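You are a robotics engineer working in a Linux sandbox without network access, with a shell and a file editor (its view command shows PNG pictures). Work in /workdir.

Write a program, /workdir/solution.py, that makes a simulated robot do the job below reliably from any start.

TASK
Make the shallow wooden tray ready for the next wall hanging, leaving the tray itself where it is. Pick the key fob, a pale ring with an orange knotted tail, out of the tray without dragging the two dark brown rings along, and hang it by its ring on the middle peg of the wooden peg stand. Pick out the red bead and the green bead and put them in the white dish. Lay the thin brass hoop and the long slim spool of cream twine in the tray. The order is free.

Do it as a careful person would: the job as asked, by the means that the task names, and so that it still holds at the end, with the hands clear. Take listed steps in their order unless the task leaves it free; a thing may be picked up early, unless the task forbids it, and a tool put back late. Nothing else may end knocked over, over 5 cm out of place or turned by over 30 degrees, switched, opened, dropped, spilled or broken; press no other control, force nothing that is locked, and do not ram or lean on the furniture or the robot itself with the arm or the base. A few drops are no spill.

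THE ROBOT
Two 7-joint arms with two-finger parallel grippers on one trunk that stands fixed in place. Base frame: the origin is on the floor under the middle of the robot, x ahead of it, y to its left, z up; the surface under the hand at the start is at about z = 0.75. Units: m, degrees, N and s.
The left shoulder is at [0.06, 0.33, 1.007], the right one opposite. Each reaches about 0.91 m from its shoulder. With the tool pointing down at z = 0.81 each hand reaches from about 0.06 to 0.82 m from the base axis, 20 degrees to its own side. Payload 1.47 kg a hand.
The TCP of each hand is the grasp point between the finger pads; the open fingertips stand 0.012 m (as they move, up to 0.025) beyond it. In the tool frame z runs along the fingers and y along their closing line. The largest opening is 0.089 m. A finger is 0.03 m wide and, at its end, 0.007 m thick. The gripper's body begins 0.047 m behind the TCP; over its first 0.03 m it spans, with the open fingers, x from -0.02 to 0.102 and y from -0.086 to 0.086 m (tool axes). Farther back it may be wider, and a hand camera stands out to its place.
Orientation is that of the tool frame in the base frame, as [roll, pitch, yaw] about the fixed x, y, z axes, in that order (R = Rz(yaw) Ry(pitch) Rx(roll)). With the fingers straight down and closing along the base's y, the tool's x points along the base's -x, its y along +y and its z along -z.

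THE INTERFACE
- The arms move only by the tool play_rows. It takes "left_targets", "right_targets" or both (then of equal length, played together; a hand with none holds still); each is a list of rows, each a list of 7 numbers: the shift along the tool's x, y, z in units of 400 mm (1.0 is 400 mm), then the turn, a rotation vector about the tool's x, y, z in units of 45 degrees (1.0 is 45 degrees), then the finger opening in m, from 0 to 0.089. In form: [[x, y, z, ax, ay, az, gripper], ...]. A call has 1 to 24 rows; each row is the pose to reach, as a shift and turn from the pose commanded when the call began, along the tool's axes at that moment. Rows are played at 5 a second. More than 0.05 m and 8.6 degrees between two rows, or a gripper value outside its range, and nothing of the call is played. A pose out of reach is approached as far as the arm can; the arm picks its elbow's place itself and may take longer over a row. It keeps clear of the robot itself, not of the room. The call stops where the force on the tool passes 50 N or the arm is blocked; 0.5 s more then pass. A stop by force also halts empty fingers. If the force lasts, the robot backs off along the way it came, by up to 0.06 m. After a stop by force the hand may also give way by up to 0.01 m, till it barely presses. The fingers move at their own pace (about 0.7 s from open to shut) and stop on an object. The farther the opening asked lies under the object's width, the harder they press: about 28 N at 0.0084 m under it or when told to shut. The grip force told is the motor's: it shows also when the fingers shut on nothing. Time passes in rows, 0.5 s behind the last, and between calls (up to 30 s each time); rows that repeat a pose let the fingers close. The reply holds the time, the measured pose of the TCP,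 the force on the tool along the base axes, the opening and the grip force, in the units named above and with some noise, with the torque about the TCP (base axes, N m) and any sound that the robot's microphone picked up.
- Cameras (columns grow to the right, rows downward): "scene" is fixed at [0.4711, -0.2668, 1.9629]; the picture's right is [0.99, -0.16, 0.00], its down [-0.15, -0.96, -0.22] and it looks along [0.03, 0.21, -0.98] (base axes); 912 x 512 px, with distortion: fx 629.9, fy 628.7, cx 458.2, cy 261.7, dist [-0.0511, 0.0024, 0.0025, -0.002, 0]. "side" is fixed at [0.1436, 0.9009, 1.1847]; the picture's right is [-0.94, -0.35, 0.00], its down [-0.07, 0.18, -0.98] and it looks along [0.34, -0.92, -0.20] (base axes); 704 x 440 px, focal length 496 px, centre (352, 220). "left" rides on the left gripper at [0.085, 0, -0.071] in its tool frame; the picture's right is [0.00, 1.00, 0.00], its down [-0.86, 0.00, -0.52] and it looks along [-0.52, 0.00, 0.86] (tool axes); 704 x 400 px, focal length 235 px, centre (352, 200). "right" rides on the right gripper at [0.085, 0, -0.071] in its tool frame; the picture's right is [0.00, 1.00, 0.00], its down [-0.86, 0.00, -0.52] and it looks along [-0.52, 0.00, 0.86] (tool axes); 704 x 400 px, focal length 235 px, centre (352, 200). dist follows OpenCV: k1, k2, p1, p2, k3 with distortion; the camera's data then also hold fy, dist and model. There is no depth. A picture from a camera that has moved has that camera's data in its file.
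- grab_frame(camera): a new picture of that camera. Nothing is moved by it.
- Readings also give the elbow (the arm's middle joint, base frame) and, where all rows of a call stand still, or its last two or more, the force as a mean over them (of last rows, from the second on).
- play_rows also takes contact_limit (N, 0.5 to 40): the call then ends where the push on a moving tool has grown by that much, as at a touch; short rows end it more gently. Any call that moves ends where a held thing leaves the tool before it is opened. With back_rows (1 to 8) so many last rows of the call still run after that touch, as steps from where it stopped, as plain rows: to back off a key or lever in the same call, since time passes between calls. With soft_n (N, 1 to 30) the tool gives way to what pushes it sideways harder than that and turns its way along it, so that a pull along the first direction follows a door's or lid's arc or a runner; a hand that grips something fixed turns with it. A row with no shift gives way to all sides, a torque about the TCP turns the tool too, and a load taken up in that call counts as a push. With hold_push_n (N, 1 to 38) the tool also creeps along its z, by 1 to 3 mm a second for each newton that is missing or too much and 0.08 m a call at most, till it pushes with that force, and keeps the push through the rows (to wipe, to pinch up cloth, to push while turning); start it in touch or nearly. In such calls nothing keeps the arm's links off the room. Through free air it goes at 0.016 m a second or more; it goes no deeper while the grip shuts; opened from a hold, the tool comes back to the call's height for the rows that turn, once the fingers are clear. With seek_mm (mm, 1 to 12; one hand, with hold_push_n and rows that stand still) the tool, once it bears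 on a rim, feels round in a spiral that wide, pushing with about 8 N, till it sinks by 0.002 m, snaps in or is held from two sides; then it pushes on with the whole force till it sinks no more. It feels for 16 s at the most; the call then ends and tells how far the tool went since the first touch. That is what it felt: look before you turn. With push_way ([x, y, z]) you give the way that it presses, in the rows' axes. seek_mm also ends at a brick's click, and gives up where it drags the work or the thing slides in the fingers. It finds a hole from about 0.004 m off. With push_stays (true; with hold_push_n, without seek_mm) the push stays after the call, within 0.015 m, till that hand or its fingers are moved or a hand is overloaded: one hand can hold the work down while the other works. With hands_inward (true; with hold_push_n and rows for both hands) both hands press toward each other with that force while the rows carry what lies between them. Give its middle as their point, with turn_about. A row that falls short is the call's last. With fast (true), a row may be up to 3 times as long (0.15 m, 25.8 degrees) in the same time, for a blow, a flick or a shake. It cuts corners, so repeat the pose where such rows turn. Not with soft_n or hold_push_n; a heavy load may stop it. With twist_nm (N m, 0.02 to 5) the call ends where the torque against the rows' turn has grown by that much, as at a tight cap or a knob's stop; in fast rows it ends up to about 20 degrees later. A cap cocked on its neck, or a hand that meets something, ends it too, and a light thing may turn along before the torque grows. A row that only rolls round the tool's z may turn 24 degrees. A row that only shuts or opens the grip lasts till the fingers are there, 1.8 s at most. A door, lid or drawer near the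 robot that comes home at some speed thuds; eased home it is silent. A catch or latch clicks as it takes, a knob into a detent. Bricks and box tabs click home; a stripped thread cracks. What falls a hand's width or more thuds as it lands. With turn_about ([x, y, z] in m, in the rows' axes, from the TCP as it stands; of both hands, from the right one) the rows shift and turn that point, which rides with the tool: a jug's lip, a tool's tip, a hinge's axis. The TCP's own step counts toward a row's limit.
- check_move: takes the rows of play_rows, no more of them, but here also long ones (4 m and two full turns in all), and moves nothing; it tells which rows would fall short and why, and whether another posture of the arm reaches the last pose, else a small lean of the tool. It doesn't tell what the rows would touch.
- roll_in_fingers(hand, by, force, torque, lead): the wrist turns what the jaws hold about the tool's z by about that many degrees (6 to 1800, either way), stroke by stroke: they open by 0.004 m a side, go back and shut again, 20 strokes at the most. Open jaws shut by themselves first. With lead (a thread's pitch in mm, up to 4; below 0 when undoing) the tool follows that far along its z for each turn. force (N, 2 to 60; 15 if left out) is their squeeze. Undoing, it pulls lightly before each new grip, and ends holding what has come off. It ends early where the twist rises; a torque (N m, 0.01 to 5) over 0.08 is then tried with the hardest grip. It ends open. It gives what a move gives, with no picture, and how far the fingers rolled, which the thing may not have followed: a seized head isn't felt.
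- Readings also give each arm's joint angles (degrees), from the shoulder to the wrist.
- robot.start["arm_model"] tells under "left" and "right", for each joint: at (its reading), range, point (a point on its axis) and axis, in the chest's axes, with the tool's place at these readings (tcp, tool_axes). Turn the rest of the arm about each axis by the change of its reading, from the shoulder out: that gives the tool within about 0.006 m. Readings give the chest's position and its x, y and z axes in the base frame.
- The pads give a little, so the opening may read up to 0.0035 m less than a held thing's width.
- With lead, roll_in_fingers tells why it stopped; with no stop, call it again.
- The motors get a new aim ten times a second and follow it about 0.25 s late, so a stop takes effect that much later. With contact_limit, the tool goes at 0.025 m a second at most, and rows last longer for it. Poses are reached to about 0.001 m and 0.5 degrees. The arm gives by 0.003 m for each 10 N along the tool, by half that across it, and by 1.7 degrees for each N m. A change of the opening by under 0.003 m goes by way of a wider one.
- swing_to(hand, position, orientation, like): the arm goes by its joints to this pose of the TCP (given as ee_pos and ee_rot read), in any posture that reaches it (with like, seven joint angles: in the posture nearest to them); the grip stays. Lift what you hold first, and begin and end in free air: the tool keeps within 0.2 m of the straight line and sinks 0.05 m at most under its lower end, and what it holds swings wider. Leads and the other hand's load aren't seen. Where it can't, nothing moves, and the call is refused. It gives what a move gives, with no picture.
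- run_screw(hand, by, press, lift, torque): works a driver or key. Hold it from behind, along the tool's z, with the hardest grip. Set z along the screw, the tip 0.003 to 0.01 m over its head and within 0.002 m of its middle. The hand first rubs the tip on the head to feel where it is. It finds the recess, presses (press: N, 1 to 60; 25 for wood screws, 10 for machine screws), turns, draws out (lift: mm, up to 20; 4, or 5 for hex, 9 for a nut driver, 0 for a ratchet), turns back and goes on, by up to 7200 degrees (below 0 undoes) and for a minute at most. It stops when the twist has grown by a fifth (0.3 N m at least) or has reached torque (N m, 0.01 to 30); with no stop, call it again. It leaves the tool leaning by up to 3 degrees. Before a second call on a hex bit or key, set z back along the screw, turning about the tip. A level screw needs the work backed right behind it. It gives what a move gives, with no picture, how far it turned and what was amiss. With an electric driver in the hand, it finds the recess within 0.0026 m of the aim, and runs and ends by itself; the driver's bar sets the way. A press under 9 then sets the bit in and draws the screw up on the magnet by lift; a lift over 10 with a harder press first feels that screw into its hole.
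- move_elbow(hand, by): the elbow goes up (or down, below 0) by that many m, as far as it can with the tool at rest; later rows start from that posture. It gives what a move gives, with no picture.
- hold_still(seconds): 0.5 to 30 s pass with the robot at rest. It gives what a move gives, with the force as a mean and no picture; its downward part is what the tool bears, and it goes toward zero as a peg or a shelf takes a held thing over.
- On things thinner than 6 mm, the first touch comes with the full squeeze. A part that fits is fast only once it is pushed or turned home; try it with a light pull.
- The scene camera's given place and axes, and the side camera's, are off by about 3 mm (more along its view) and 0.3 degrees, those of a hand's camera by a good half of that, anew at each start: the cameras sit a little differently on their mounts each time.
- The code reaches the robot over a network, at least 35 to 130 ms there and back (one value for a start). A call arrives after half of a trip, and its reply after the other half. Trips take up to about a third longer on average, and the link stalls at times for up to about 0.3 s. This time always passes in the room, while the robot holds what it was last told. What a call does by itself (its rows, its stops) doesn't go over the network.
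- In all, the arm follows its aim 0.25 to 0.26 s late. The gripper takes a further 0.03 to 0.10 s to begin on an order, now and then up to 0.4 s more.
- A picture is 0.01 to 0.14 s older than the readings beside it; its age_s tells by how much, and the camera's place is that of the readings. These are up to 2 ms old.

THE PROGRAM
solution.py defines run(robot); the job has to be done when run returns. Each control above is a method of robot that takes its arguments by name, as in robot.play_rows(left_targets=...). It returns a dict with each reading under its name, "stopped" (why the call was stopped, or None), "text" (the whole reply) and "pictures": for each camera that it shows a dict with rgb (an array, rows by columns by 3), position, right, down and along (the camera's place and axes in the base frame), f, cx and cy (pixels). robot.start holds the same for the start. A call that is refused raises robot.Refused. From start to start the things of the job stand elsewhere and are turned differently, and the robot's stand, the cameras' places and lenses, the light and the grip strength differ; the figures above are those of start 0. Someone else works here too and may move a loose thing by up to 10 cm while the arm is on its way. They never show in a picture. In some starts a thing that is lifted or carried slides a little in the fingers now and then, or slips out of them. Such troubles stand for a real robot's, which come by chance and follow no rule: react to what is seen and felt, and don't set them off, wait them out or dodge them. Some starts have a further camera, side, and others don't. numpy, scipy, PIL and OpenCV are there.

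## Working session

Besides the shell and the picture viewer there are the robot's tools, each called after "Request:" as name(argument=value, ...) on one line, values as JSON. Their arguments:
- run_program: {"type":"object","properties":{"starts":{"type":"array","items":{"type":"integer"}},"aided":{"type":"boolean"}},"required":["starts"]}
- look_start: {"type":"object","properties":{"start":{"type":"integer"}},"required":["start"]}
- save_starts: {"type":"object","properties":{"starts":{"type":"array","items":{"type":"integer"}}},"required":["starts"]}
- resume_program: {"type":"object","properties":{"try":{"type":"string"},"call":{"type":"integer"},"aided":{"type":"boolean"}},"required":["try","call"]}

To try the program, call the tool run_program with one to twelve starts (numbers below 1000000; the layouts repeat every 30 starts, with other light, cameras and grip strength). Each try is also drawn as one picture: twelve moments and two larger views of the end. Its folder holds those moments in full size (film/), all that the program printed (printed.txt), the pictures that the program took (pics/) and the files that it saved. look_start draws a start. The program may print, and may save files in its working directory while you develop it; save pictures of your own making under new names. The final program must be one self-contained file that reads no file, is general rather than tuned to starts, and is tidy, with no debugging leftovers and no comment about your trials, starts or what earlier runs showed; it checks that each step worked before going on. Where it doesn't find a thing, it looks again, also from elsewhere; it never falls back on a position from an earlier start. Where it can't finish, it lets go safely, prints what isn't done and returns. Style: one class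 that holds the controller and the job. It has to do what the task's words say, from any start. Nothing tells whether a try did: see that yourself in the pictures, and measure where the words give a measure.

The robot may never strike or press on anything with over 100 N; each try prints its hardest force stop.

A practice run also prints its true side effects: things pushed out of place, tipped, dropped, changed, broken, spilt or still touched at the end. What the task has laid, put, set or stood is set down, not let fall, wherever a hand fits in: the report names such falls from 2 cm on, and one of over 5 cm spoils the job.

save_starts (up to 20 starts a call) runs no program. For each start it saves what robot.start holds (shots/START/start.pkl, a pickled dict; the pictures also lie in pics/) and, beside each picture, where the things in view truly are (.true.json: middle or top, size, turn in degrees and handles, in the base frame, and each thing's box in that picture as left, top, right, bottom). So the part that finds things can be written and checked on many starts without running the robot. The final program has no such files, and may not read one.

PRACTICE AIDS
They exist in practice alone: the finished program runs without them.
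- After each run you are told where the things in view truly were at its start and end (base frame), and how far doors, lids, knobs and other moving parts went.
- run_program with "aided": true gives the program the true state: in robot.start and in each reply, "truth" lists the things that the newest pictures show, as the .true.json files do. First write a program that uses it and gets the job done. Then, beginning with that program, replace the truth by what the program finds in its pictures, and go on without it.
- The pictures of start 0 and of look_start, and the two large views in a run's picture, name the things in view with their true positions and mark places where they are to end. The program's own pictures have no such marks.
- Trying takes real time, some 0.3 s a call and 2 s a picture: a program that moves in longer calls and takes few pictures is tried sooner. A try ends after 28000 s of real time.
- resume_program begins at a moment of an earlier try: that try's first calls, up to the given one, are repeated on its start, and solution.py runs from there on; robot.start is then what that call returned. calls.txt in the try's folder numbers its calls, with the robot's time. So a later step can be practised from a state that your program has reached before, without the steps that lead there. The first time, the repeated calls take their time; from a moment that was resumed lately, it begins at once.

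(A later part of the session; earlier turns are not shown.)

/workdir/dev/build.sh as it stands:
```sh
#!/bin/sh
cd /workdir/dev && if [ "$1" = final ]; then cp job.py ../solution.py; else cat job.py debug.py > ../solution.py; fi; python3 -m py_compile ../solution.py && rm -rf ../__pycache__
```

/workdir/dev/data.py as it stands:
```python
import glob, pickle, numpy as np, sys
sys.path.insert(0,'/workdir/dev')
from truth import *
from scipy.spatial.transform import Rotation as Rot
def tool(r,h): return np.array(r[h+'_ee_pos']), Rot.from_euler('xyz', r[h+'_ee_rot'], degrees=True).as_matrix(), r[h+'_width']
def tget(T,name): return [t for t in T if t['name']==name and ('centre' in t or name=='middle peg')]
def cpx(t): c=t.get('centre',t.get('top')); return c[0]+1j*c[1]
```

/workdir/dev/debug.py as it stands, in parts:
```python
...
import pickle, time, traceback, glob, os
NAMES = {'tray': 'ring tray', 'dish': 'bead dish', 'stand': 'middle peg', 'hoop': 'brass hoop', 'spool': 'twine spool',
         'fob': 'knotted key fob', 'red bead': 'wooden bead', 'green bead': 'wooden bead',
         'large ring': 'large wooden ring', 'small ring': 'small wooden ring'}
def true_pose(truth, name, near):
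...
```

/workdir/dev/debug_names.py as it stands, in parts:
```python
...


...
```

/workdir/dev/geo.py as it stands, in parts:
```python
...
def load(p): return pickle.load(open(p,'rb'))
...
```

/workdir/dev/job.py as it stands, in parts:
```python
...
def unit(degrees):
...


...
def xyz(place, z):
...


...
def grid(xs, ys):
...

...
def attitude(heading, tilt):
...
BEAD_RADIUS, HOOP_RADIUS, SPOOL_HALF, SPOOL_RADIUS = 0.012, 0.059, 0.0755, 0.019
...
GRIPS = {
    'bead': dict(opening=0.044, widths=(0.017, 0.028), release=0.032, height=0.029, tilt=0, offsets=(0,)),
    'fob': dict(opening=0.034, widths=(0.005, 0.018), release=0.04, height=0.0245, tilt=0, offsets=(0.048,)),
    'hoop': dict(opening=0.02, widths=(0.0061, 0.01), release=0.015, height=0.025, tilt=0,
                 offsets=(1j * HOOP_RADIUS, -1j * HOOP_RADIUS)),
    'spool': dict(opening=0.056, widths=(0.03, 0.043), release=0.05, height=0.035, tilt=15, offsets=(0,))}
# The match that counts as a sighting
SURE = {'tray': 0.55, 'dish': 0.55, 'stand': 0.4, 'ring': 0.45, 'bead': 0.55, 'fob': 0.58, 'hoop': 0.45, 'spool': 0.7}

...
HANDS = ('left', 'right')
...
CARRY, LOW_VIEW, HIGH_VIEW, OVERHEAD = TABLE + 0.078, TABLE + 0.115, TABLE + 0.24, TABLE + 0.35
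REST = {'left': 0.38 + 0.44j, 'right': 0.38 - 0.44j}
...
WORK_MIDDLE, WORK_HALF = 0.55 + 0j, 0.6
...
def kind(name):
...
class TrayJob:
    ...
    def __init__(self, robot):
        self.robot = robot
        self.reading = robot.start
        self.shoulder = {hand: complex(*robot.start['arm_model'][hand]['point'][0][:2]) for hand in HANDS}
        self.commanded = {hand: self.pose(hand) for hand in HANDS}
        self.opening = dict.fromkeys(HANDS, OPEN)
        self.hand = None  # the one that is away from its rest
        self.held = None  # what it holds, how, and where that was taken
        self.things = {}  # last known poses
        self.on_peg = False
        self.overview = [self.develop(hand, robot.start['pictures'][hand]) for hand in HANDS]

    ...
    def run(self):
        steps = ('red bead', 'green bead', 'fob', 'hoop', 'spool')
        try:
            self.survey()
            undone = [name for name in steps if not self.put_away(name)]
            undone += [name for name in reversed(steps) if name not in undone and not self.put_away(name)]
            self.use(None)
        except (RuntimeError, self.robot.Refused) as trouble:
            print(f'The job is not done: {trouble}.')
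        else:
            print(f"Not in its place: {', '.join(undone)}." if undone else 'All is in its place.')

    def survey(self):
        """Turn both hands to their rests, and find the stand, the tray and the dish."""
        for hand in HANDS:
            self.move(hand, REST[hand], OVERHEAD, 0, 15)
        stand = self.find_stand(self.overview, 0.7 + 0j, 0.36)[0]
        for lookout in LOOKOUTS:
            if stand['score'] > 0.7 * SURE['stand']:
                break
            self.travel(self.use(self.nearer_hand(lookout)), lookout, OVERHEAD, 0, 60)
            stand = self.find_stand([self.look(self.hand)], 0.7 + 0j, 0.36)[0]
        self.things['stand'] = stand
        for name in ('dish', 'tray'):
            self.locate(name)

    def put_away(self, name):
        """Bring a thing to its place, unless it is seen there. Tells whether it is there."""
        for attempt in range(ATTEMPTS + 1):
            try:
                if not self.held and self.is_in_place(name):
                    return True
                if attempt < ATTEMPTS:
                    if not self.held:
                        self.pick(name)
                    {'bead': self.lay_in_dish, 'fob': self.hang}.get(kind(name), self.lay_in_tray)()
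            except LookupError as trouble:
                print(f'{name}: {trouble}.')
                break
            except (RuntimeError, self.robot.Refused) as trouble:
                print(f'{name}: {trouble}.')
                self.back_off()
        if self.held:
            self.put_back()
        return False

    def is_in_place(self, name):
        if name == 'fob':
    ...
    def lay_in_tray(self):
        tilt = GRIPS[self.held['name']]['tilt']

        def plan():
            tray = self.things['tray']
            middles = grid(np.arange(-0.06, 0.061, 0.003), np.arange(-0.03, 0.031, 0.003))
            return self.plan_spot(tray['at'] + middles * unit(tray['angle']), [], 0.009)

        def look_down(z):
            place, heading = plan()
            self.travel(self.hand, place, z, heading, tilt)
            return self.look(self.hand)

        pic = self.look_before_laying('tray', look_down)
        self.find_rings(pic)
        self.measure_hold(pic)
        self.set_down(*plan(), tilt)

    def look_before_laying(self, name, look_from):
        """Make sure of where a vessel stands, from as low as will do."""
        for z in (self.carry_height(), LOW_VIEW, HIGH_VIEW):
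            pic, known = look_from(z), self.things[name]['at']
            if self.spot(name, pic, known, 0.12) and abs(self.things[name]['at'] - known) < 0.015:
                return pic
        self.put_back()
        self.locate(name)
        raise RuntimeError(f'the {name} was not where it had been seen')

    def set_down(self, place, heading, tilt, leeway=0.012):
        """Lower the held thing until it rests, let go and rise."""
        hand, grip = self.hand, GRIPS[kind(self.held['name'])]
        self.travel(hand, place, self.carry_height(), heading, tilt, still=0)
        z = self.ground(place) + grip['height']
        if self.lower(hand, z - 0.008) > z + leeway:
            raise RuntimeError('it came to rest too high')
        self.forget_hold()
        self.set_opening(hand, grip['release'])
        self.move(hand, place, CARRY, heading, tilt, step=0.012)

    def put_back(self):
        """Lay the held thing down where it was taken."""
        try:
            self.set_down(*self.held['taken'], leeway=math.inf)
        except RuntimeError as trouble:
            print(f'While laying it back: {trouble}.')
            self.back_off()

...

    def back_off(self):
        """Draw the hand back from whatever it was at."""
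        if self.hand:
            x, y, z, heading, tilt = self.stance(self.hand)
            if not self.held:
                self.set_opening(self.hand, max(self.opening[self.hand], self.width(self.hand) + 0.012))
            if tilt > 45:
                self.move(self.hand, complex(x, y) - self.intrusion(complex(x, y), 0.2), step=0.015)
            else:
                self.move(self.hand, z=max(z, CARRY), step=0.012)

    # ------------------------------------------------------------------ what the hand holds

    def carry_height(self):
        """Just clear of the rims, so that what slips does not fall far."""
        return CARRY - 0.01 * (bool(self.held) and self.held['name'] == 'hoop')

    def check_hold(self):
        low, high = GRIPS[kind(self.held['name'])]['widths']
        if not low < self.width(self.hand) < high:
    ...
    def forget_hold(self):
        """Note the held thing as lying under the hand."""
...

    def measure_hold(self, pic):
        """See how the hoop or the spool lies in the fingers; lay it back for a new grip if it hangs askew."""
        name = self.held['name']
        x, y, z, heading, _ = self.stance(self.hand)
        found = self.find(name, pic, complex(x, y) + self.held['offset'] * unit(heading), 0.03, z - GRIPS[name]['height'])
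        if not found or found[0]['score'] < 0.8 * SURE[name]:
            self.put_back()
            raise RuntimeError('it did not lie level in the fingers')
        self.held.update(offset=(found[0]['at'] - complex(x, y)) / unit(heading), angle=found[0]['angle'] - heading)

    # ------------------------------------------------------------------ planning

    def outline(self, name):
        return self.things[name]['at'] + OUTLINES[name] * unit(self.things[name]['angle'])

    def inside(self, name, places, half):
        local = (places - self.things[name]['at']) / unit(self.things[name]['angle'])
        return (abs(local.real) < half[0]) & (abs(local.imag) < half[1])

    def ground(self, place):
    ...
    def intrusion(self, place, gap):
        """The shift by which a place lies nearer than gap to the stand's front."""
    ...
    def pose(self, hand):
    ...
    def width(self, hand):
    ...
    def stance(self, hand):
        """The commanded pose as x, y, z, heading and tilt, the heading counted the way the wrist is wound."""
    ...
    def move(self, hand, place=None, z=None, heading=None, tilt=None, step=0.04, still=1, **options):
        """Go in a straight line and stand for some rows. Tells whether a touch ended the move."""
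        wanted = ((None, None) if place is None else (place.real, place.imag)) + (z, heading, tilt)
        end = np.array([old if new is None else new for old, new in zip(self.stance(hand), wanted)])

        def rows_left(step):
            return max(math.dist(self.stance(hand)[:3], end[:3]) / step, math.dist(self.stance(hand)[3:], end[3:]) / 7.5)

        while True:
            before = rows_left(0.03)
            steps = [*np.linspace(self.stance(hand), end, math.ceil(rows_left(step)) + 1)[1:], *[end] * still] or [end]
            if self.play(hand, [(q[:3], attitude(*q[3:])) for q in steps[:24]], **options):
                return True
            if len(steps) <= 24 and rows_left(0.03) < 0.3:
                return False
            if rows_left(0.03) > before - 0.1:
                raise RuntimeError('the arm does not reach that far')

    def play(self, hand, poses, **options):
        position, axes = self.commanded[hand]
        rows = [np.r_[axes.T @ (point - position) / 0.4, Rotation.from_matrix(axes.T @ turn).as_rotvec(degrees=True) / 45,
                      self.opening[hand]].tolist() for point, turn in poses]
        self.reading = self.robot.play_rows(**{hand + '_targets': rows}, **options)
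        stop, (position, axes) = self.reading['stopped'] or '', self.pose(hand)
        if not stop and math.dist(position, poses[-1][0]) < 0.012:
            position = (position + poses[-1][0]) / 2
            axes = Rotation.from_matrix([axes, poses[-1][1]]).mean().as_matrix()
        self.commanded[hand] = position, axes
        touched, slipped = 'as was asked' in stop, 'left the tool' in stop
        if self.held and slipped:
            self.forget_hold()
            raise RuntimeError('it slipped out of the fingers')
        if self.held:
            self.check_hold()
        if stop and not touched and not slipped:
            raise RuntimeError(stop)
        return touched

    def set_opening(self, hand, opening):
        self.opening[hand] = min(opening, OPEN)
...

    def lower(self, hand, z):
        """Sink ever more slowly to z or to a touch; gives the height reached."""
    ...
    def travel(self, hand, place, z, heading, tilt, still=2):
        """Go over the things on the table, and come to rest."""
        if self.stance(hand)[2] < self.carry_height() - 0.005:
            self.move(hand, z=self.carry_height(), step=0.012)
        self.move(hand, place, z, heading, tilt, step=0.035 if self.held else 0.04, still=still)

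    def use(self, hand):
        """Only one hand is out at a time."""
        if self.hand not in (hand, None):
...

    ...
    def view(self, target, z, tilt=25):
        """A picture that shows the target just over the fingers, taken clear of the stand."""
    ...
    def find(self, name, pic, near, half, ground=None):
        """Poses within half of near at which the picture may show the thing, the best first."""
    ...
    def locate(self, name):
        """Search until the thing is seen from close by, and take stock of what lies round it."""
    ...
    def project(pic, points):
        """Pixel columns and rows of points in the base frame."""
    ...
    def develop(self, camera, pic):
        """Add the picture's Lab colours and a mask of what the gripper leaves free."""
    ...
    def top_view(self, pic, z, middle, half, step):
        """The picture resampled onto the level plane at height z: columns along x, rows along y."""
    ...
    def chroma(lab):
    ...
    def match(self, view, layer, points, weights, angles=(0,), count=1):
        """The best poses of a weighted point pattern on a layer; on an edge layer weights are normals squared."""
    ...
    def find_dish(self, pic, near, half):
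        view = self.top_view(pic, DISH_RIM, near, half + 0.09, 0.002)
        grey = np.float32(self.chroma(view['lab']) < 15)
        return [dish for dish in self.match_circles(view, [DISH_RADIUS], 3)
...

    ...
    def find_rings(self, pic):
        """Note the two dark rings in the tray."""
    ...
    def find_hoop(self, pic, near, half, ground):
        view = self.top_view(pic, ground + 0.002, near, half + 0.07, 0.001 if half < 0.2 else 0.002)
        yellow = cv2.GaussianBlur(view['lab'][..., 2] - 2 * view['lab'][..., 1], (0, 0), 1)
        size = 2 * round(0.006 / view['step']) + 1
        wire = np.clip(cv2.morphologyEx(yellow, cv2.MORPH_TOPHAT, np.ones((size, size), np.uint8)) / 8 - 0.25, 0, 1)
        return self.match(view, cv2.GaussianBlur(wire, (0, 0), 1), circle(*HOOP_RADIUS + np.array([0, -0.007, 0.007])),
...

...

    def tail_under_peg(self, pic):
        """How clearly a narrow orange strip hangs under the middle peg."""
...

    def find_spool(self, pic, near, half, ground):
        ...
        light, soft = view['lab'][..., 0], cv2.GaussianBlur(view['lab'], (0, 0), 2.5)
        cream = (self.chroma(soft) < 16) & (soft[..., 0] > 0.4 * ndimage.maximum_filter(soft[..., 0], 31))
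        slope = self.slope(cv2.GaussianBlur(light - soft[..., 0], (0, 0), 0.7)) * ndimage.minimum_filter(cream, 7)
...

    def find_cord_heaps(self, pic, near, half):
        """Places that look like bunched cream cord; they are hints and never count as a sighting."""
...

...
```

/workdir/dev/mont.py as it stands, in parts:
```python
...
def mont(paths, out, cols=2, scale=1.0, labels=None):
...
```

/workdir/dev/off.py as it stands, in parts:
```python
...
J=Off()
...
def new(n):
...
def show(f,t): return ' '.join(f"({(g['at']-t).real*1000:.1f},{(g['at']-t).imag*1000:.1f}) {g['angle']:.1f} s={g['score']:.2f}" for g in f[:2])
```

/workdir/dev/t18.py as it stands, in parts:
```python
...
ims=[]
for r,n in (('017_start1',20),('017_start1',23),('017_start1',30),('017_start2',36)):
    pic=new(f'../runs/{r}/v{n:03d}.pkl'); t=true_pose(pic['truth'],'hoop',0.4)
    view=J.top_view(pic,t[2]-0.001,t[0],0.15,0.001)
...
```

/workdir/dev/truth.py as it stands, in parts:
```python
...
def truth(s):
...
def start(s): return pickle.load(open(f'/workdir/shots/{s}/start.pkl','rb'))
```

View /workdir/dev/m1.png

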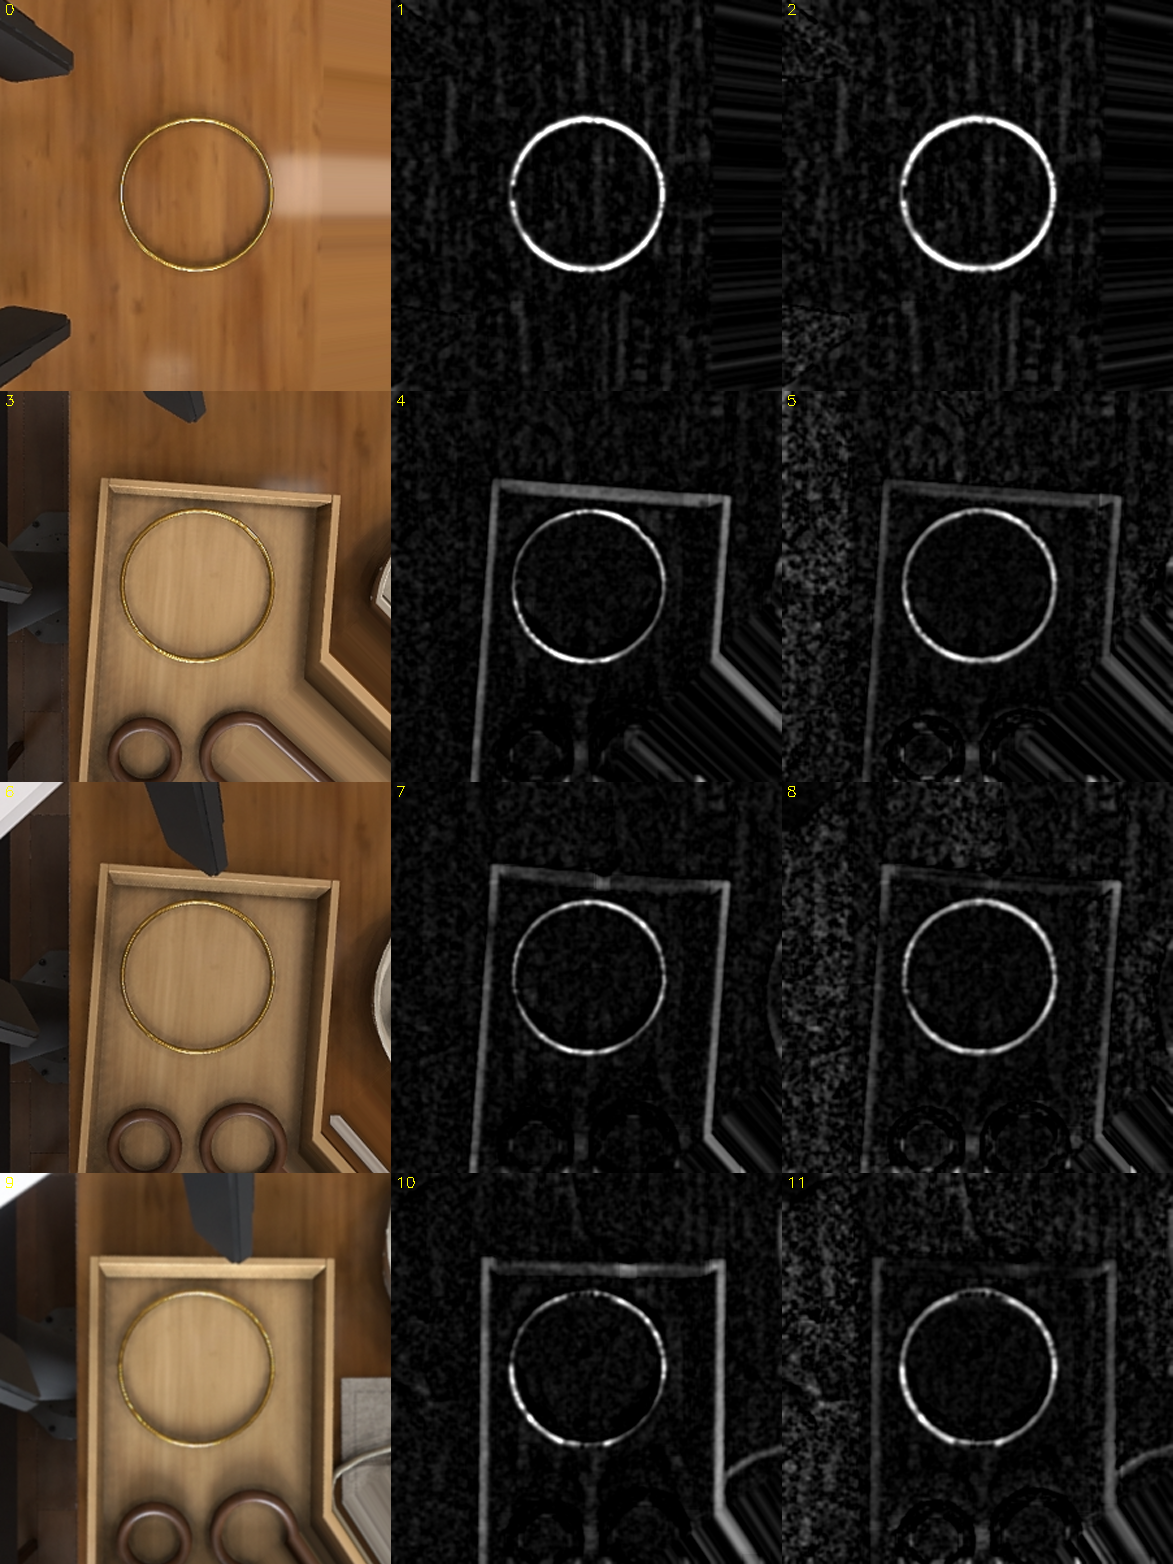

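```bash
cd /workdir/dev; cp job.py job_v2.py; python3 - <<'EOF'
s=open('job.py').read()
def rep(old,new):
    global s
    assert s.count(old)==1,(s.count(old),old)
    s=s.replace(old,new)
def between(a,b): return s[s.index(a):s.index(b)]
rep("""        self.hand = None  # the one that is away from its rest
""","""        self.rest_joints = {}
        self.hand = None  # the one that is away from its rest
""")
rep("""            print(f'The job is not done: {trouble}.')
""","""            print(f'The job is not done: {trouble}.')
            self.back_off()
""")
rep("""            self.move(hand, REST[hand], OVERHEAD, 0, 15)
""","""            self.move(hand, REST[hand], OVERHEAD, 0, 15)
            self.rest_joints[hand] = self.reading[hand + '_joint angles']
""")
rep("if stand['score'] > 0.7 * SURE['stand']:","if stand['score'] > 0.6 * SURE['stand']:")
rep("""        self.find_rings(pic)
        self.measure_hold(pic)
        self.set_down(*plan(), tilt)
""","""        self.find_rings(pic)
        if self.held['name'] == 'spool':
            self.held['offset'] = self.find_held_spool(pic)
        self.set_down(*plan(), tilt)
""")
rep(between("    def look_before_laying","    def put_back"),'''    def look_before_laying(self, name, look_from):
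        """Make sure of where a vessel stands, from as low as will do. What the hand holds hides a part of it."""
        for z in (self.carry_height(), LOW_VIEW, HIGH_VIEW):
            pic, known = look_from(z), self.things[name]['at']
            for found in self.find(name, pic, known, 0.12)[:1]:
                unmoved = abs(found['at'] - known) < 0.012
                if found['score'] > SURE[name] * (0.65 if unmoved else 1):
                    self.things[name] = found
                    if unmoved:
                        return pic
        self.put_back()
        self.locate(name)
        raise RuntimeError(f'the {name} was not where it had been seen')

    def set_down(self, place, heading, tilt, leeway=0.014):
        """Lower the held thing until it rests, let go and rise."""
        hand, grip = self.hand, GRIPS[kind(self.held['name'])]
        self.travel(hand, place, self.carry_height(), heading, tilt, still=0)
        z = self.ground(place) + grip['height']
        if self.lower(hand, z - 0.008) > z + leeway:
            self.put_back()
            raise RuntimeError('it came to rest too high')
        self.forget_hold()
        self.set_opening(hand, grip['release'])
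        self.move(hand, place, CARRY, heading, tilt, step=0.012)

''')
rep("""        except RuntimeError as trouble:
            print(f'While laying it back: {trouble}.')""","""        except (RuntimeError, self.robot.Refused) as trouble:
            print(f'While laying it back: {trouble}.')""")
rep(between("    def back_off","    # ------------------------------------------------------------------ what the hand holds"),'''    def back_off(self):
        """Draw the hand back from whatever it was at."""
        if not self.hand:
            return
        x, y, z, _, tilt = self.stance(self.hand)
        try:
            if not self.held:
                self.set_opening(self.hand, max(self.opening[self.hand], self.width(self.hand) + 0.012))
            if tilt > 45:
                self.move(self.hand, complex(x, y) - self.intrusion(complex(x, y), 0.2), step=0.015)
            else:
                self.move(self.hand, z=max(z, CARRY), step=0.012)
        except (RuntimeError, self.robot.Refused) as trouble:
            print(f'While backing off: {trouble}.')

''')
rep(between("\n    def measure_hold","\n    # ------------------------------------------------------------------ planning"),"")
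rep("""            if self.play(hand, [(q[:3], attitude(*q[3:])) for q in steps[:24]], **options):
                return True
            if len(steps) <= 24 and rows_left(0.03) < 0.3:
                return False
            if rows_left(0.03) > before - 0.1:
                raise RuntimeError('the arm does not reach that far')
""","""            stop = self.play(hand, [(q[:3], attitude(*q[3:])) for q in steps[:24]], **options)
            if 'as was asked' in stop:
                return True
            if 'left the tool' in stop:  # the grip's width has shown that it was only the spool's loose cord
                continue
            if stop:
                raise RuntimeError(stop)
            if len(steps) <= 24 and rows_left(0.03) < 0.3:
                return False
            if rows_left(0.03) > before - 0.1:
                raise RuntimeError('the arm does not reach that far')
""")
rep("""    def play(self, hand, poses, **options):
""","""    def play(self, hand, poses, **options):
        \"\"\"Play poses of the base frame and check the hold; gives the reason of a stop, if any.\"\"\"
""")
rep(between("        touched, slipped = ","    def set_opening"),"""        if self.held:
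            self.check_hold()
        return stop

""")
rep("""        if self.stance(hand)[2] < self.carry_height() - 0.005:
""","""        if self.stance(hand)[4] > 75 > tilt:
            self.swing_to_rest(hand)
        if self.stance(hand)[2] < self.carry_height() - 0.005:
""")
rep("""    def use(self, hand):
""","""    def swing_to_rest(self, hand):
        \"\"\"The level hand lays the elbow on its side; a straight move from there would wind up the wrist.\"\"\"
        turn = Rotation.from_matrix(attitude(0, 15)).as_euler('xyz', degrees=True)
        try:
            self.reading = self.robot.swing_to(hand=hand, position=xyz(REST[hand], OVERHEAD).tolist(),
                                               orientation=turn.tolist(), like=self.rest_joints[hand])
        except self.robot.Refused as trouble:
            print(f'The arm keeps its posture: {trouble}')
        self.commanded[hand] = self.pose(hand)

    def use(self, hand):
""")
rep("""        yellow = cv2.GaussianBlur(view['lab'][..., 2] - 2 * view['lab'][..., 1], (0, 0), 1)
""","""        yellow = cv2.GaussianBlur(view['lab'] @ np.float32([0, -2, 1]) * 70 / (view['lab'][..., 0] + 16), (0, 0), 1)
""")
rep("np.ones((size, size), np.uint8)) / 8 - 0.25, 0, 1)","np.ones((size, size), np.uint8)) / 6 - 0.35, 0, 1)")
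rep("grey = np.float32(self.chroma(view['lab']) < 15)","grey = np.float32(self.chroma(view['lab']) < 18)")
rep("cream = (self.chroma(soft) < 16)","cream = (self.chroma(soft) < 21)")
rep("""    def find_cord_heaps(""",'''    def find_held_spool(self, pic):
        """How far ahead of the TCP the held spool's middle lies: the windings stop at its far end."""
        x, y, z, heading, _ = self.stance(self.hand)
        ahead = np.arange(0.02, 0.135, 0.0005)
        places = complex(x, y) + (ahead[:, None] + 1j * np.linspace(-0.01, 0.01, 11)) * unit(heading)
        lab = cv2.remap(pic['lab'], *np.float32(self.project(pic, xyz(places, z))), cv2.INTER_LINEAR)
        ribs = ndimage.uniform_filter1d(abs(np.gradient(np.log(lab[..., 0] + 8), axis=0)), 5, 0) * (self.chroma(lab) < 21)
        wound = np.minimum(np.median(ribs, 1) / 0.03, 1)
        middle = ahead[np.cumsum(wound - 0.5).argmax()] + 0.001 - SPOOL_HALF
        if abs(middle) > 0.04:
            self.put_back()
            raise RuntimeError('it did not lie well in the fingers')
        return middle

    def find_cord_heaps(''')
open('job.py','w').write(s)
s=open('debug.py').read()
rep("    def tail_under_peg","""    def find_held_spool(self, pic):
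        v = super().find_held_spool(pic)
        x, y, z, heading, _ = self.stance(self.hand)
        print(f'    held spool {v * 1000:.1f}', [(np.round((complex(*t['centre'][:2]) - complex(x, y)) / unit(heading) * 1000, 1), t['tilt']) for t in pic['truth'] or [] if t['name'] == NAMES['spool']])
        return v

    def swing_to_rest(self, hand):
        super().swing_to_rest(hand)
        r = self.reading
        print(f"  t={r['t']:.1f} swing {np.round(self.stance(hand), 3).tolist()} j={[round(j) for j in r[hand + '_joint angles']]}", r['stopped'] or '')

    def tail_under_peg""")
open('debug.py','w').write(s)
EOF
cat > t19.py <<'EOF'
from off import *
from debug_names import true_pose
for r in ('017_start1','017_start2'):
    for n,name,near,half,ground in pickle.load(open(f'../runs/{r}/finds.pkl','rb')):
        if name in sys.argv[1:] and isinstance(n,int):
            pic=new(f'../runs/{r}/v{n:03d}.pkl')
            if J.held: continue
            print(r,n,name,half,show(J.find(name,pic,near,half,ground),true_pose(pic['truth'],name,near)[0]))
EOF
python3 t19.py hoop spool; python3 - <<'EOF'
import sys; sys.path.insert(0,'/workdir/dev')
from off import *
for s in range(40):
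    st=start(s); T=truth(s); t=cpx(tget(T,'brass hoop')[0]); o=''
    J.things={'stand':dict(at=5+0j,angle=0)}
    for h in HANDS:
        J._tool=tool(st,h); J.held=None; pic=J.develop(h,st['pictures'][h])
        o+=' | '+show(J.find('hoop',pic,WORK_MIDDLE,WORK_HALF),t)
    print(s,o)
EOF
```

```text
017_start1 20 hoop 0.12 (0.2,-1.2) -2.1 s=0.89 (-26.0,-112.4) -1.4 s=0.11
017_start1 21 hoop 0.02 (0.0,-0.7) 2.2 s=0.93
017_start1 23 hoop 0.12 (1.3,-0.4) 0.1 s=0.75 (-107.6,36.3) -0.3 s=0.12
017_start1 24 spool 0.12 (0.5,-2.6) 147.8 s=0.88 (-26.5,93.2) 91.9 s=0.50
017_start1 25 spool 0.12 (-0.2,-3.9) 149.4 s=0.85 (-26.3,12.3) 147.0 s=0.77
017_start1 26 spool 0.02 (-4.1,0.4) 148.4 s=0.80
017_start1 31 spool 0.12 (1.9,-6.0) 152.1 s=0.84 (-24.4,12.3) 147.4 s=0.76
017_start1 32 spool 0.02 (-14.2,6.4) 148.8 s=0.86
017_start1 33 spool 0.12 (-13.4,-0.1) 170.0 s=0.93 (18.4,92.0) 96.2 s=0.53
017_start1 34 spool 0.02 (0.9,0.6) 169.4 s=0.99
017_start1 35 spool 0.12 (0.8,-4.8) -3.1 s=0.97 (59.5,120.4) 109.0 s=0.48
017_start1 36 spool 0.02 (-5.5,0.2) 174.7 s=1.06
017_start1 39 spool 0.12 (0.8,-1.6) -1.2 s=0.92 (56.9,120.6) 109.1 s=0.48
017_start1 40 spool 0.02 (-4.3,0.9) -2.4 s=0.96
017_start1 41 spool 0.12 (3.5,-1.3) -3.2 s=0.89 (-6.9,-91.5) 90.0 s=0.49
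017_start1 42 spool 0.02 (-5.0,-2.1) -3.4 s=0.92
017_start1 45 spool 0.12 (7.1,-1.0) 174.1 s=0.95 (-25.7,2.5) 174.2 s=0.91
017_start1 46 spool 0.02 (-6.7,-1.3) 175.9 s=0.95
017_start1 49 spool 0.12 (5.6,-2.0) 175.0 s=1.01 (-25.0,1.2) 173.1 s=0.92
017_start1 50 spool 0.02 (-6.3,-3.4) 173.1 s=0.98
017_start1 53 spool 0.12 (4.5,-1.3) 171.6 s=0.99 (-31.7,4.1) 171.4 s=0.91
017_start1 54 hoop 0.12 (1.2,-0.5) -0.8 s=0.76 (-26.7,110.3) -0.4 s=0.11
017_start2 16 hoop 0.12 (1.5,-1.0) 0.0 s=0.94 (-66.5,-92.1) 0.1 s=0.11
017_start2 17 hoop 0.02 (0.4,-0.4) 0.1 s=0.95
017_start2 18 hoop 0.12 (1.0,-0.1) 2.4 s=0.96 (-46.0,-103.7) -0.4 s=0.12
017_start2 19 hoop 0.02 (0.5,0.1) -0.9 s=0.97
017_start2 21 hoop 0.12 (0.6,0.3) -0.6 s=0.83 (-102.5,51.8) 1.0 s=0.12
017_start2 22 spool 0.12 (-0.4,-3.6) 147.5 s=0.88 (-19.8,85.9) 95.3 s=0.52
017_start2 23 spool 0.12 (-0.8,-3.8) 148.5 s=0.87 (-23.9,94.2) 93.0 s=0.49
017_start2 24 spool 0.02 (18.5,-14.0) 150.6 s=0.81
017_start2 26 spool 0.12 (12.3,-11.8) 154.2 s=0.88 (-18.5,94.3) 84.7 s=0.56
017_start2 27 spool 0.02 (-12.1,3.7) 152.2 s=0.85 (19.9,-13.9) 153.6 s=0.81
017_start2 29 spool 0.12 (2.1,-5.5) 131.0 s=0.79 (15.0,63.2) 109.9 s=0.58
017_start2 30 spool 0.02 (-7.9,7.1) 130.8 s=0.81
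017_start2 31 spool 0.12 (0.1,-3.5) 124.5 s=0.91 (-9.1,137.1) 88.6 s=0.39
017_start2 32 spool 0.02 (-2.6,2.0) 123.4 s=0.87
017_start2 37 spool 0.12 (-1.3,-2.9) 124.8 s=0.88 (-5.8,138.1) 90.4 s=0.40
017_start2 38 spool 0.02 (-0.5,-1.5) 125.2 s=0.87
017_start2 43 spool 0.12 (0.2,-2.7) 126.8 s=0.90 (-1.9,126.5) 88.4 s=0.37
017_start2 44 spool 0.02 (-2.3,1.1) 126.8 s=0.86
017_start2 49 spool 0.12 (-0.4,-2.8) 129.4 s=0.86 (0.5,142.3) 90.7 s=0.37
017_start2 50 spool 0.02 (-3.0,2.2) 129.6 s=0.85
017_start2 52 spool 0.12 (0.3,-2.9) 130.3 s=0.87 (1.6,141.2) 88.6 s=0.36
017_start2 53 spool 0.02 (-4.2,3.4) 130.3 s=0.85
017_start2 58 spool 0.12 (2.1,-5.3) 130.8 s=0.90 (33.5,164.9) 167.0 s=0.39
017_start2 59 hoop 0.12 (0.2,0.3) 0.4 s=0.83 (-55.6,-100.6) 0.6 s=0.11
0  | (0.7,0.3) 0.9 s=0.58 (-132.3,943.2) 1.2 s=0.11 | (1.2,-4.6) 0.6 s=0.64 (-140.0,782.2) 0.6 s=0.10
1  | (-0.9,3.0) 1.1 s=0.62 (-122.3,969.0) 0.6 s=0.14 | (0.9,1.0) -0.0 s=0.68 (38.9,108.7) 4.2 s=0.06
2  | (2.5,-1.5) 1.2 s=0.52 (-41.5,-107.3) 0.1 s=0.07 | (-2.0,-3.3) 0.1 s=0.61 (-47.2,-107.7) 0.6 s=0.07
3  | (1.1,-1.2) -0.1 s=0.71 (-37.2,845.3) 1.4 s=0.07 | (1.0,1.0) 0.0 s=0.73 (-36.9,711.4) 1.5 s=0.08
4  | (1.7,-4.8) 0.8 s=0.53 (-139.4,753.3) 0.5 s=0.12 | (1.0,1.5) 2.4 s=0.63 (-49.0,420.6) -0.0 s=0.13
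5  | (2.3,4.1) 0.7 s=0.39 (-41.0,811.6) 0.5 s=0.10 | (0.0,2.9) 0.1 s=0.70 (-31.4,113.6) -0.6 s=0.09
6  | (-1.8,1.5) 0.6 s=0.70 (-87.1,889.2) -0.3 s=0.09 | (4.0,-5.0) 0.1 s=0.65 (-18.8,-117.5) 2.8 s=0.06
7  | (-4.0,-4.1) 0.0 s=0.73 (-57.8,936.1) -0.7 s=0.10 | (2.1,-1.0) 1.1 s=0.62 (-97.7,55.8) -0.7 s=0.06
8  | (0.1,2.0) 0.4 s=0.68 (-69.0,978.8) 1.2 s=0.06 | (4.0,0.5) 2.7 s=0.63 (-141.8,854.6) 1.4 s=0.11
9  | (1.9,0.5) 2.2 s=0.66 (551.0,390.0) 3.8 s=0.12 | (0.7,2.5) 0.6 s=0.70 (-128.6,633.5) 3.3 s=0.10
10  | (-3.8,-3.9) -0.0 s=0.66 (-32.3,790.1) 2.5 s=0.14 | (0.9,1.7) 0.8 s=0.71 (-28.0,794.3) 2.1 s=0.15
11  | (-2.8,-2.7) 0.1 s=0.66 (-55.2,-105.1) -0.9 s=0.07 | (-0.1,3.5) 0.5 s=0.71 (-32.6,653.3) 2.9 s=0.08
12  | (0.4,1.2) 1.0 s=0.61 (-39.4,-105.1) -0.2 s=0.07 | (-5.5,0.3) -0.1 s=0.65 (-158.0,814.4) -0.0 s=0.09
13  | (-0.2,3.1) 1.6 s=0.67 (-38.1,111.1) 0.1 s=0.07 | (2.8,-0.6) 0.8 s=0.60 (356.1,587.4) 0.1 s=0.12
14  | (0.4,-3.2) 2.6 s=0.70 (541.9,439.9) 0.9 s=0.11 | (-0.7,-0.5) 0.6 s=0.65 (-23.1,686.8) -0.4 s=0.09
15  | (3.0,1.2) 0.0 s=0.60 (-155.1,906.7) 0.5 s=0.10 | (-3.4,0.6) 0.4 s=0.66 (44.7,405.4) 0.6 s=0.09
16  | (-3.3,3.2) 0.8 s=0.63 (42.4,108.6) -0.9 s=0.07 | (0.8,2.0) 0.0 s=0.71 (174.3,-297.0) 0.8 s=0.07
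17  | (1.4,-1.4) 2.8 s=0.48 (-193.2,110.3) 0.4 s=0.10 | (1.7,4.7) 0.5 s=0.69 (-84.1,742.9) -0.3 s=0.09
18  | (1.9,3.6) 1.1 s=0.68 (112.9,-23.3) 1.5 s=0.06 | (-1.4,1.8) -0.2 s=0.66 (-115.1,-13.9) -0.0 s=0.07
19  | (1.2,0.3) -0.1 s=0.59 (-76.4,852.9) -1.8 s=0.07 | (-4.0,3.2) 0.1 s=0.58 (-82.3,769.9) 3.1 s=0.08
20  | (-0.4,-1.0) 1.2 s=0.50 (-60.1,458.9) 2.3 s=0.10 | (0.1,1.4) 0.0 s=0.51 (40.3,108.3) 2.1 s=0.07
21  | (-1.7,-0.5) 1.2 s=0.41 (27.5,109.9) 3.6 s=0.07 | (0.2,-2.1) 0.8 s=0.66 (-221.4,739.7) 2.1 s=0.06
22  | (-0.2,1.0) 0.1 s=0.57 (-27.3,906.5) 1.1 s=0.09 | (-2.0,-1.4) 0.2 s=0.65 (-29.6,760.0) 1.1 s=0.09
23  | (-3.9,-0.7) 0.9 s=0.39 (-121.7,857.9) -0.3 s=0.11 | (-3.2,-1.9) 0.1 s=0.67 (-120.6,701.8) -2.0 s=0.08
24  | (0.5,0.9) -1.2 s=0.56 (-332.0,844.3) 0.1 s=0.07 | (0.4,1.8) 0.2 s=0.60 (-324.6,765.5) 2.6 s=0.07
25  | (1.6,-0.0) -1.2 s=0.59 (-118.1,985.3) -0.3 s=0.13 | (2.6,1.4) 2.6 s=0.71 (37.1,110.6) 0.5 s=0.06
26  | (-3.6,-3.2) 0.8 s=0.70 (-52.5,-107.6) 0.7 s=0.07 | (-1.4,-0.9) 1.3 s=0.66 (-183.6,747.2) 3.0 s=0.09
27  | (2.5,-0.0) 1.1 s=0.66 (-54.0,871.1) 0.1 s=0.08 | (-2.0,2.0) -1.2 s=0.65 (-170.9,722.5) 1.2 s=0.09
28  | (-1.0,1.4) -0.1 s=0.57 (-66.7,967.1) 1.3 s=0.08 | (0.3,2.1) 1.1 s=0.57 (-68.9,843.9) -0.2 s=0.10
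29  | (2.8,2.1) 0.6 s=0.65 (-53.2,1024.8) 0.6 s=0.09 | (2.0,0.9) -0.0 s=0.63 (-167.7,864.9) -0.3 s=0.12
30  | (0.5,-3.0) -0.1 s=0.63 (-137.2,936.8) -0.5 s=0.14 | (0.4,-2.4) -1.5 s=0.68 (-32.2,-112.0) -0.2 s=0.07
31  | (-0.3,1.0) 1.7 s=0.38 (-120.2,966.6) 1.6 s=0.13 | (0.8,0.2) -0.0 s=0.64 (-30.9,437.6) 1.5 s=0.07
32  | (0.2,0.1) 0.3 s=0.65 (-113.9,2.0) 0.2 s=0.08 | (0.9,-1.9) 0.0 s=0.72 (-140.6,821.6) 0.3 s=0.08
33  | (1.0,-0.6) 0.9 s=0.51 (-36.2,106.9) 1.5 s=0.09 | (1.0,1.5) 0.4 s=0.65 (37.7,109.4) 0.5 s=0.07
34  | (1.7,3.2) 0.7 s=0.65 (117.3,250.8) 0.7 s=0.08 | (-0.2,1.6) 0.6 s=0.64 (38.2,109.2) 0.2 s=0.06
35  | (4.0,2.8) -0.1 s=0.61 (-48.5,855.5) 1.2 s=0.12 | (0.7,0.2) 1.1 s=0.72 (-30.9,111.7) 0.1 s=0.09
36  | (-0.4,2.2) 0.9 s=0.32 (37.8,109.5) 2.4 s=0.07 | (3.3,-1.0) -0.2 s=0.61 (-31.6,-110.0) -0.1 s=0.07
37  | (0.4,0.7) -0.9 s=0.58 (-61.2,912.9) 0.7 s=0.09 | (-0.1,2.8) -0.8 s=0.67 (-170.1,824.1) -0.1 s=0.08
38  | (1.5,2.3) 0.0 s=0.67 (-23.9,1006.6) 0.5 s=0.09 | (-1.2,0.3) 0.8 s=0.67 (-33.0,854.7) 3.6 s=0.11
39  | (-3.3,0.2) 0.7 s=0.72 (-128.3,806.8) 1.2 s=0.12 | (-0.7,3.0) -0.2 s=0.65 (-112.6,28.1) 3.5 s=0.06
```

```bash
cd /workdir/dev; cat > t20.py <<'EOF'
from off import *
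from debug_names import true_pose
def find_spool(self, pic, near, half, ground, C=21, E=0.15, F=1.5, S=0.3, G=3.5):
        view = self.top_view(pic, ground + 0.028, near, half + 0.1, 0.0007)
        light, soft = view['lab'][..., 0], cv2.GaussianBlur(view['lab'], (0, 0), 2.5)
        cream = (self.chroma(soft) < C) & (soft[..., 0] > 0.4 * ndimage.maximum_filter(soft[..., 0], 31))
        slope = self.slope(cv2.GaussianBlur(light - soft[..., 0], (0, 0), 0.7)) * ndimage.minimum_filter(cream, 7)
        stripes = ndimage.gaussian_filter(slope ** 2, G) / (ndimage.gaussian_filter(abs(slope) ** 2, G) + F)
        stripes = (stripes / np.maximum(abs(stripes), 0.5))[::3, ::3]
        view = dict(places=view['places'][::3, ::3], seen=view['seen'][::3, ::3], step=3 * view['step'])
        along, across = np.linspace(-0.074, 0.074, 38), np.linspace(-0.011, 0.011, 5)
        parts = ((grid(along, across), 1.0), (grid(0.8 * along, (-0.022, -0.018, 0.018, 0.022)), -S),
                 (grid((-0.092, -0.085, 0.085, 0.092), across), -E))
        return self.match(view, stripes, np.concatenate([points for points, _ in parts]),
                          np.concatenate([np.full(len(points), weight / len(points)) for points, weight in parts]),
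                          np.arange(0, 180, 6), 2), stripes, view
if __name__=='__main__':
  from mont import mont
  ims=[]
  for r,n in (('017_start1',25),('017_start1',33),('017_start1',45),('017_start2',24),('017_start2',26),('017_start1',32)):
    pic=new(f'../runs/{r}/v{n:03d}.pkl'); t=true_pose(pic['truth'],'spool',0.4)
    f,st,view=find_spool(J,pic,t[0],0.03,0.75)
    lab=J.top_view(pic,0.778,t[0],0.13,0.0007)['lab']
    rgb=np.uint8(np.clip(cv2.cvtColor(lab,cv2.COLOR_Lab2BGR),0,1)*255)
    a=(st*np.conj(unit(2*(t[1]+90)))).real
    g=cv2.resize(np.uint8(np.clip(np.dstack([-a,a*0,a]),0,1)*255),rgb.shape[:2])
    ims+=[rgb,g]
  mont(ims,'m1.png',4,1,list(range(len(ims))))
EOF
python3 t20.py
```

```text
(no output)
```

View /workdir/dev/m1.png

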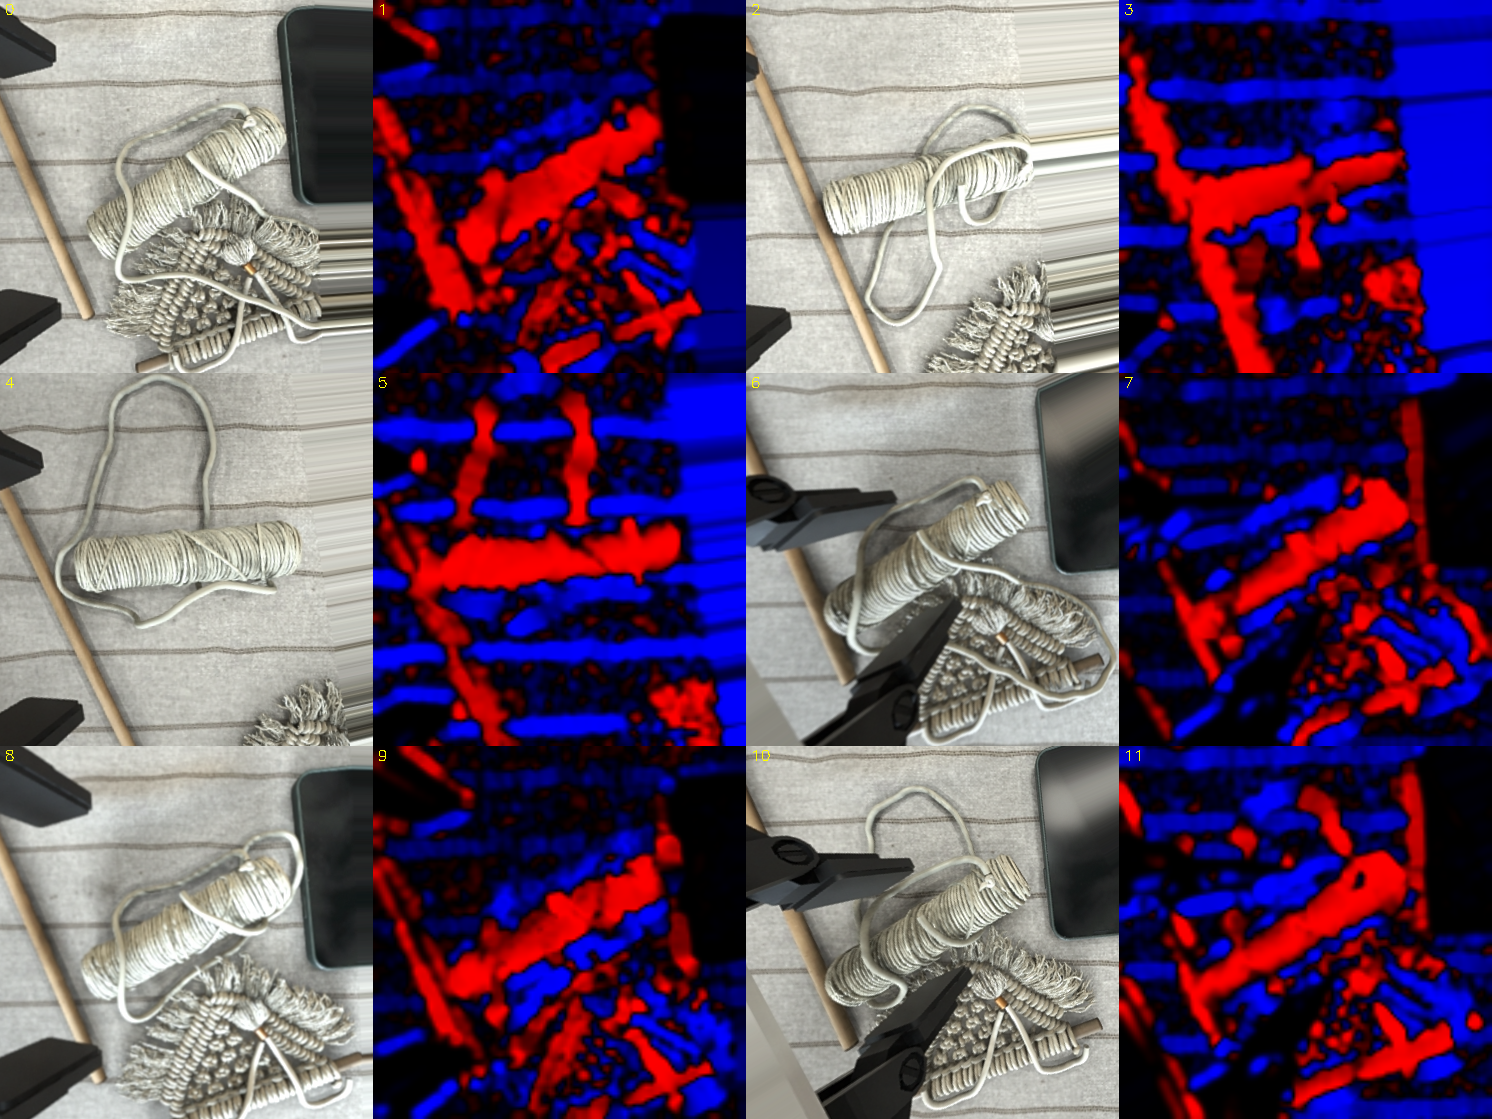

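```bash
cd /workdir/dev; sed -i "s/cream = (self.chroma(soft) < 21)/cream = (self.chroma(soft) < 19)/; s/'hoop': 0.45, 'spool': 0.7}/'hoop': 0.4, 'spool': 0.7}/" job.py; ./build.sh
```

```text
(no output)
```

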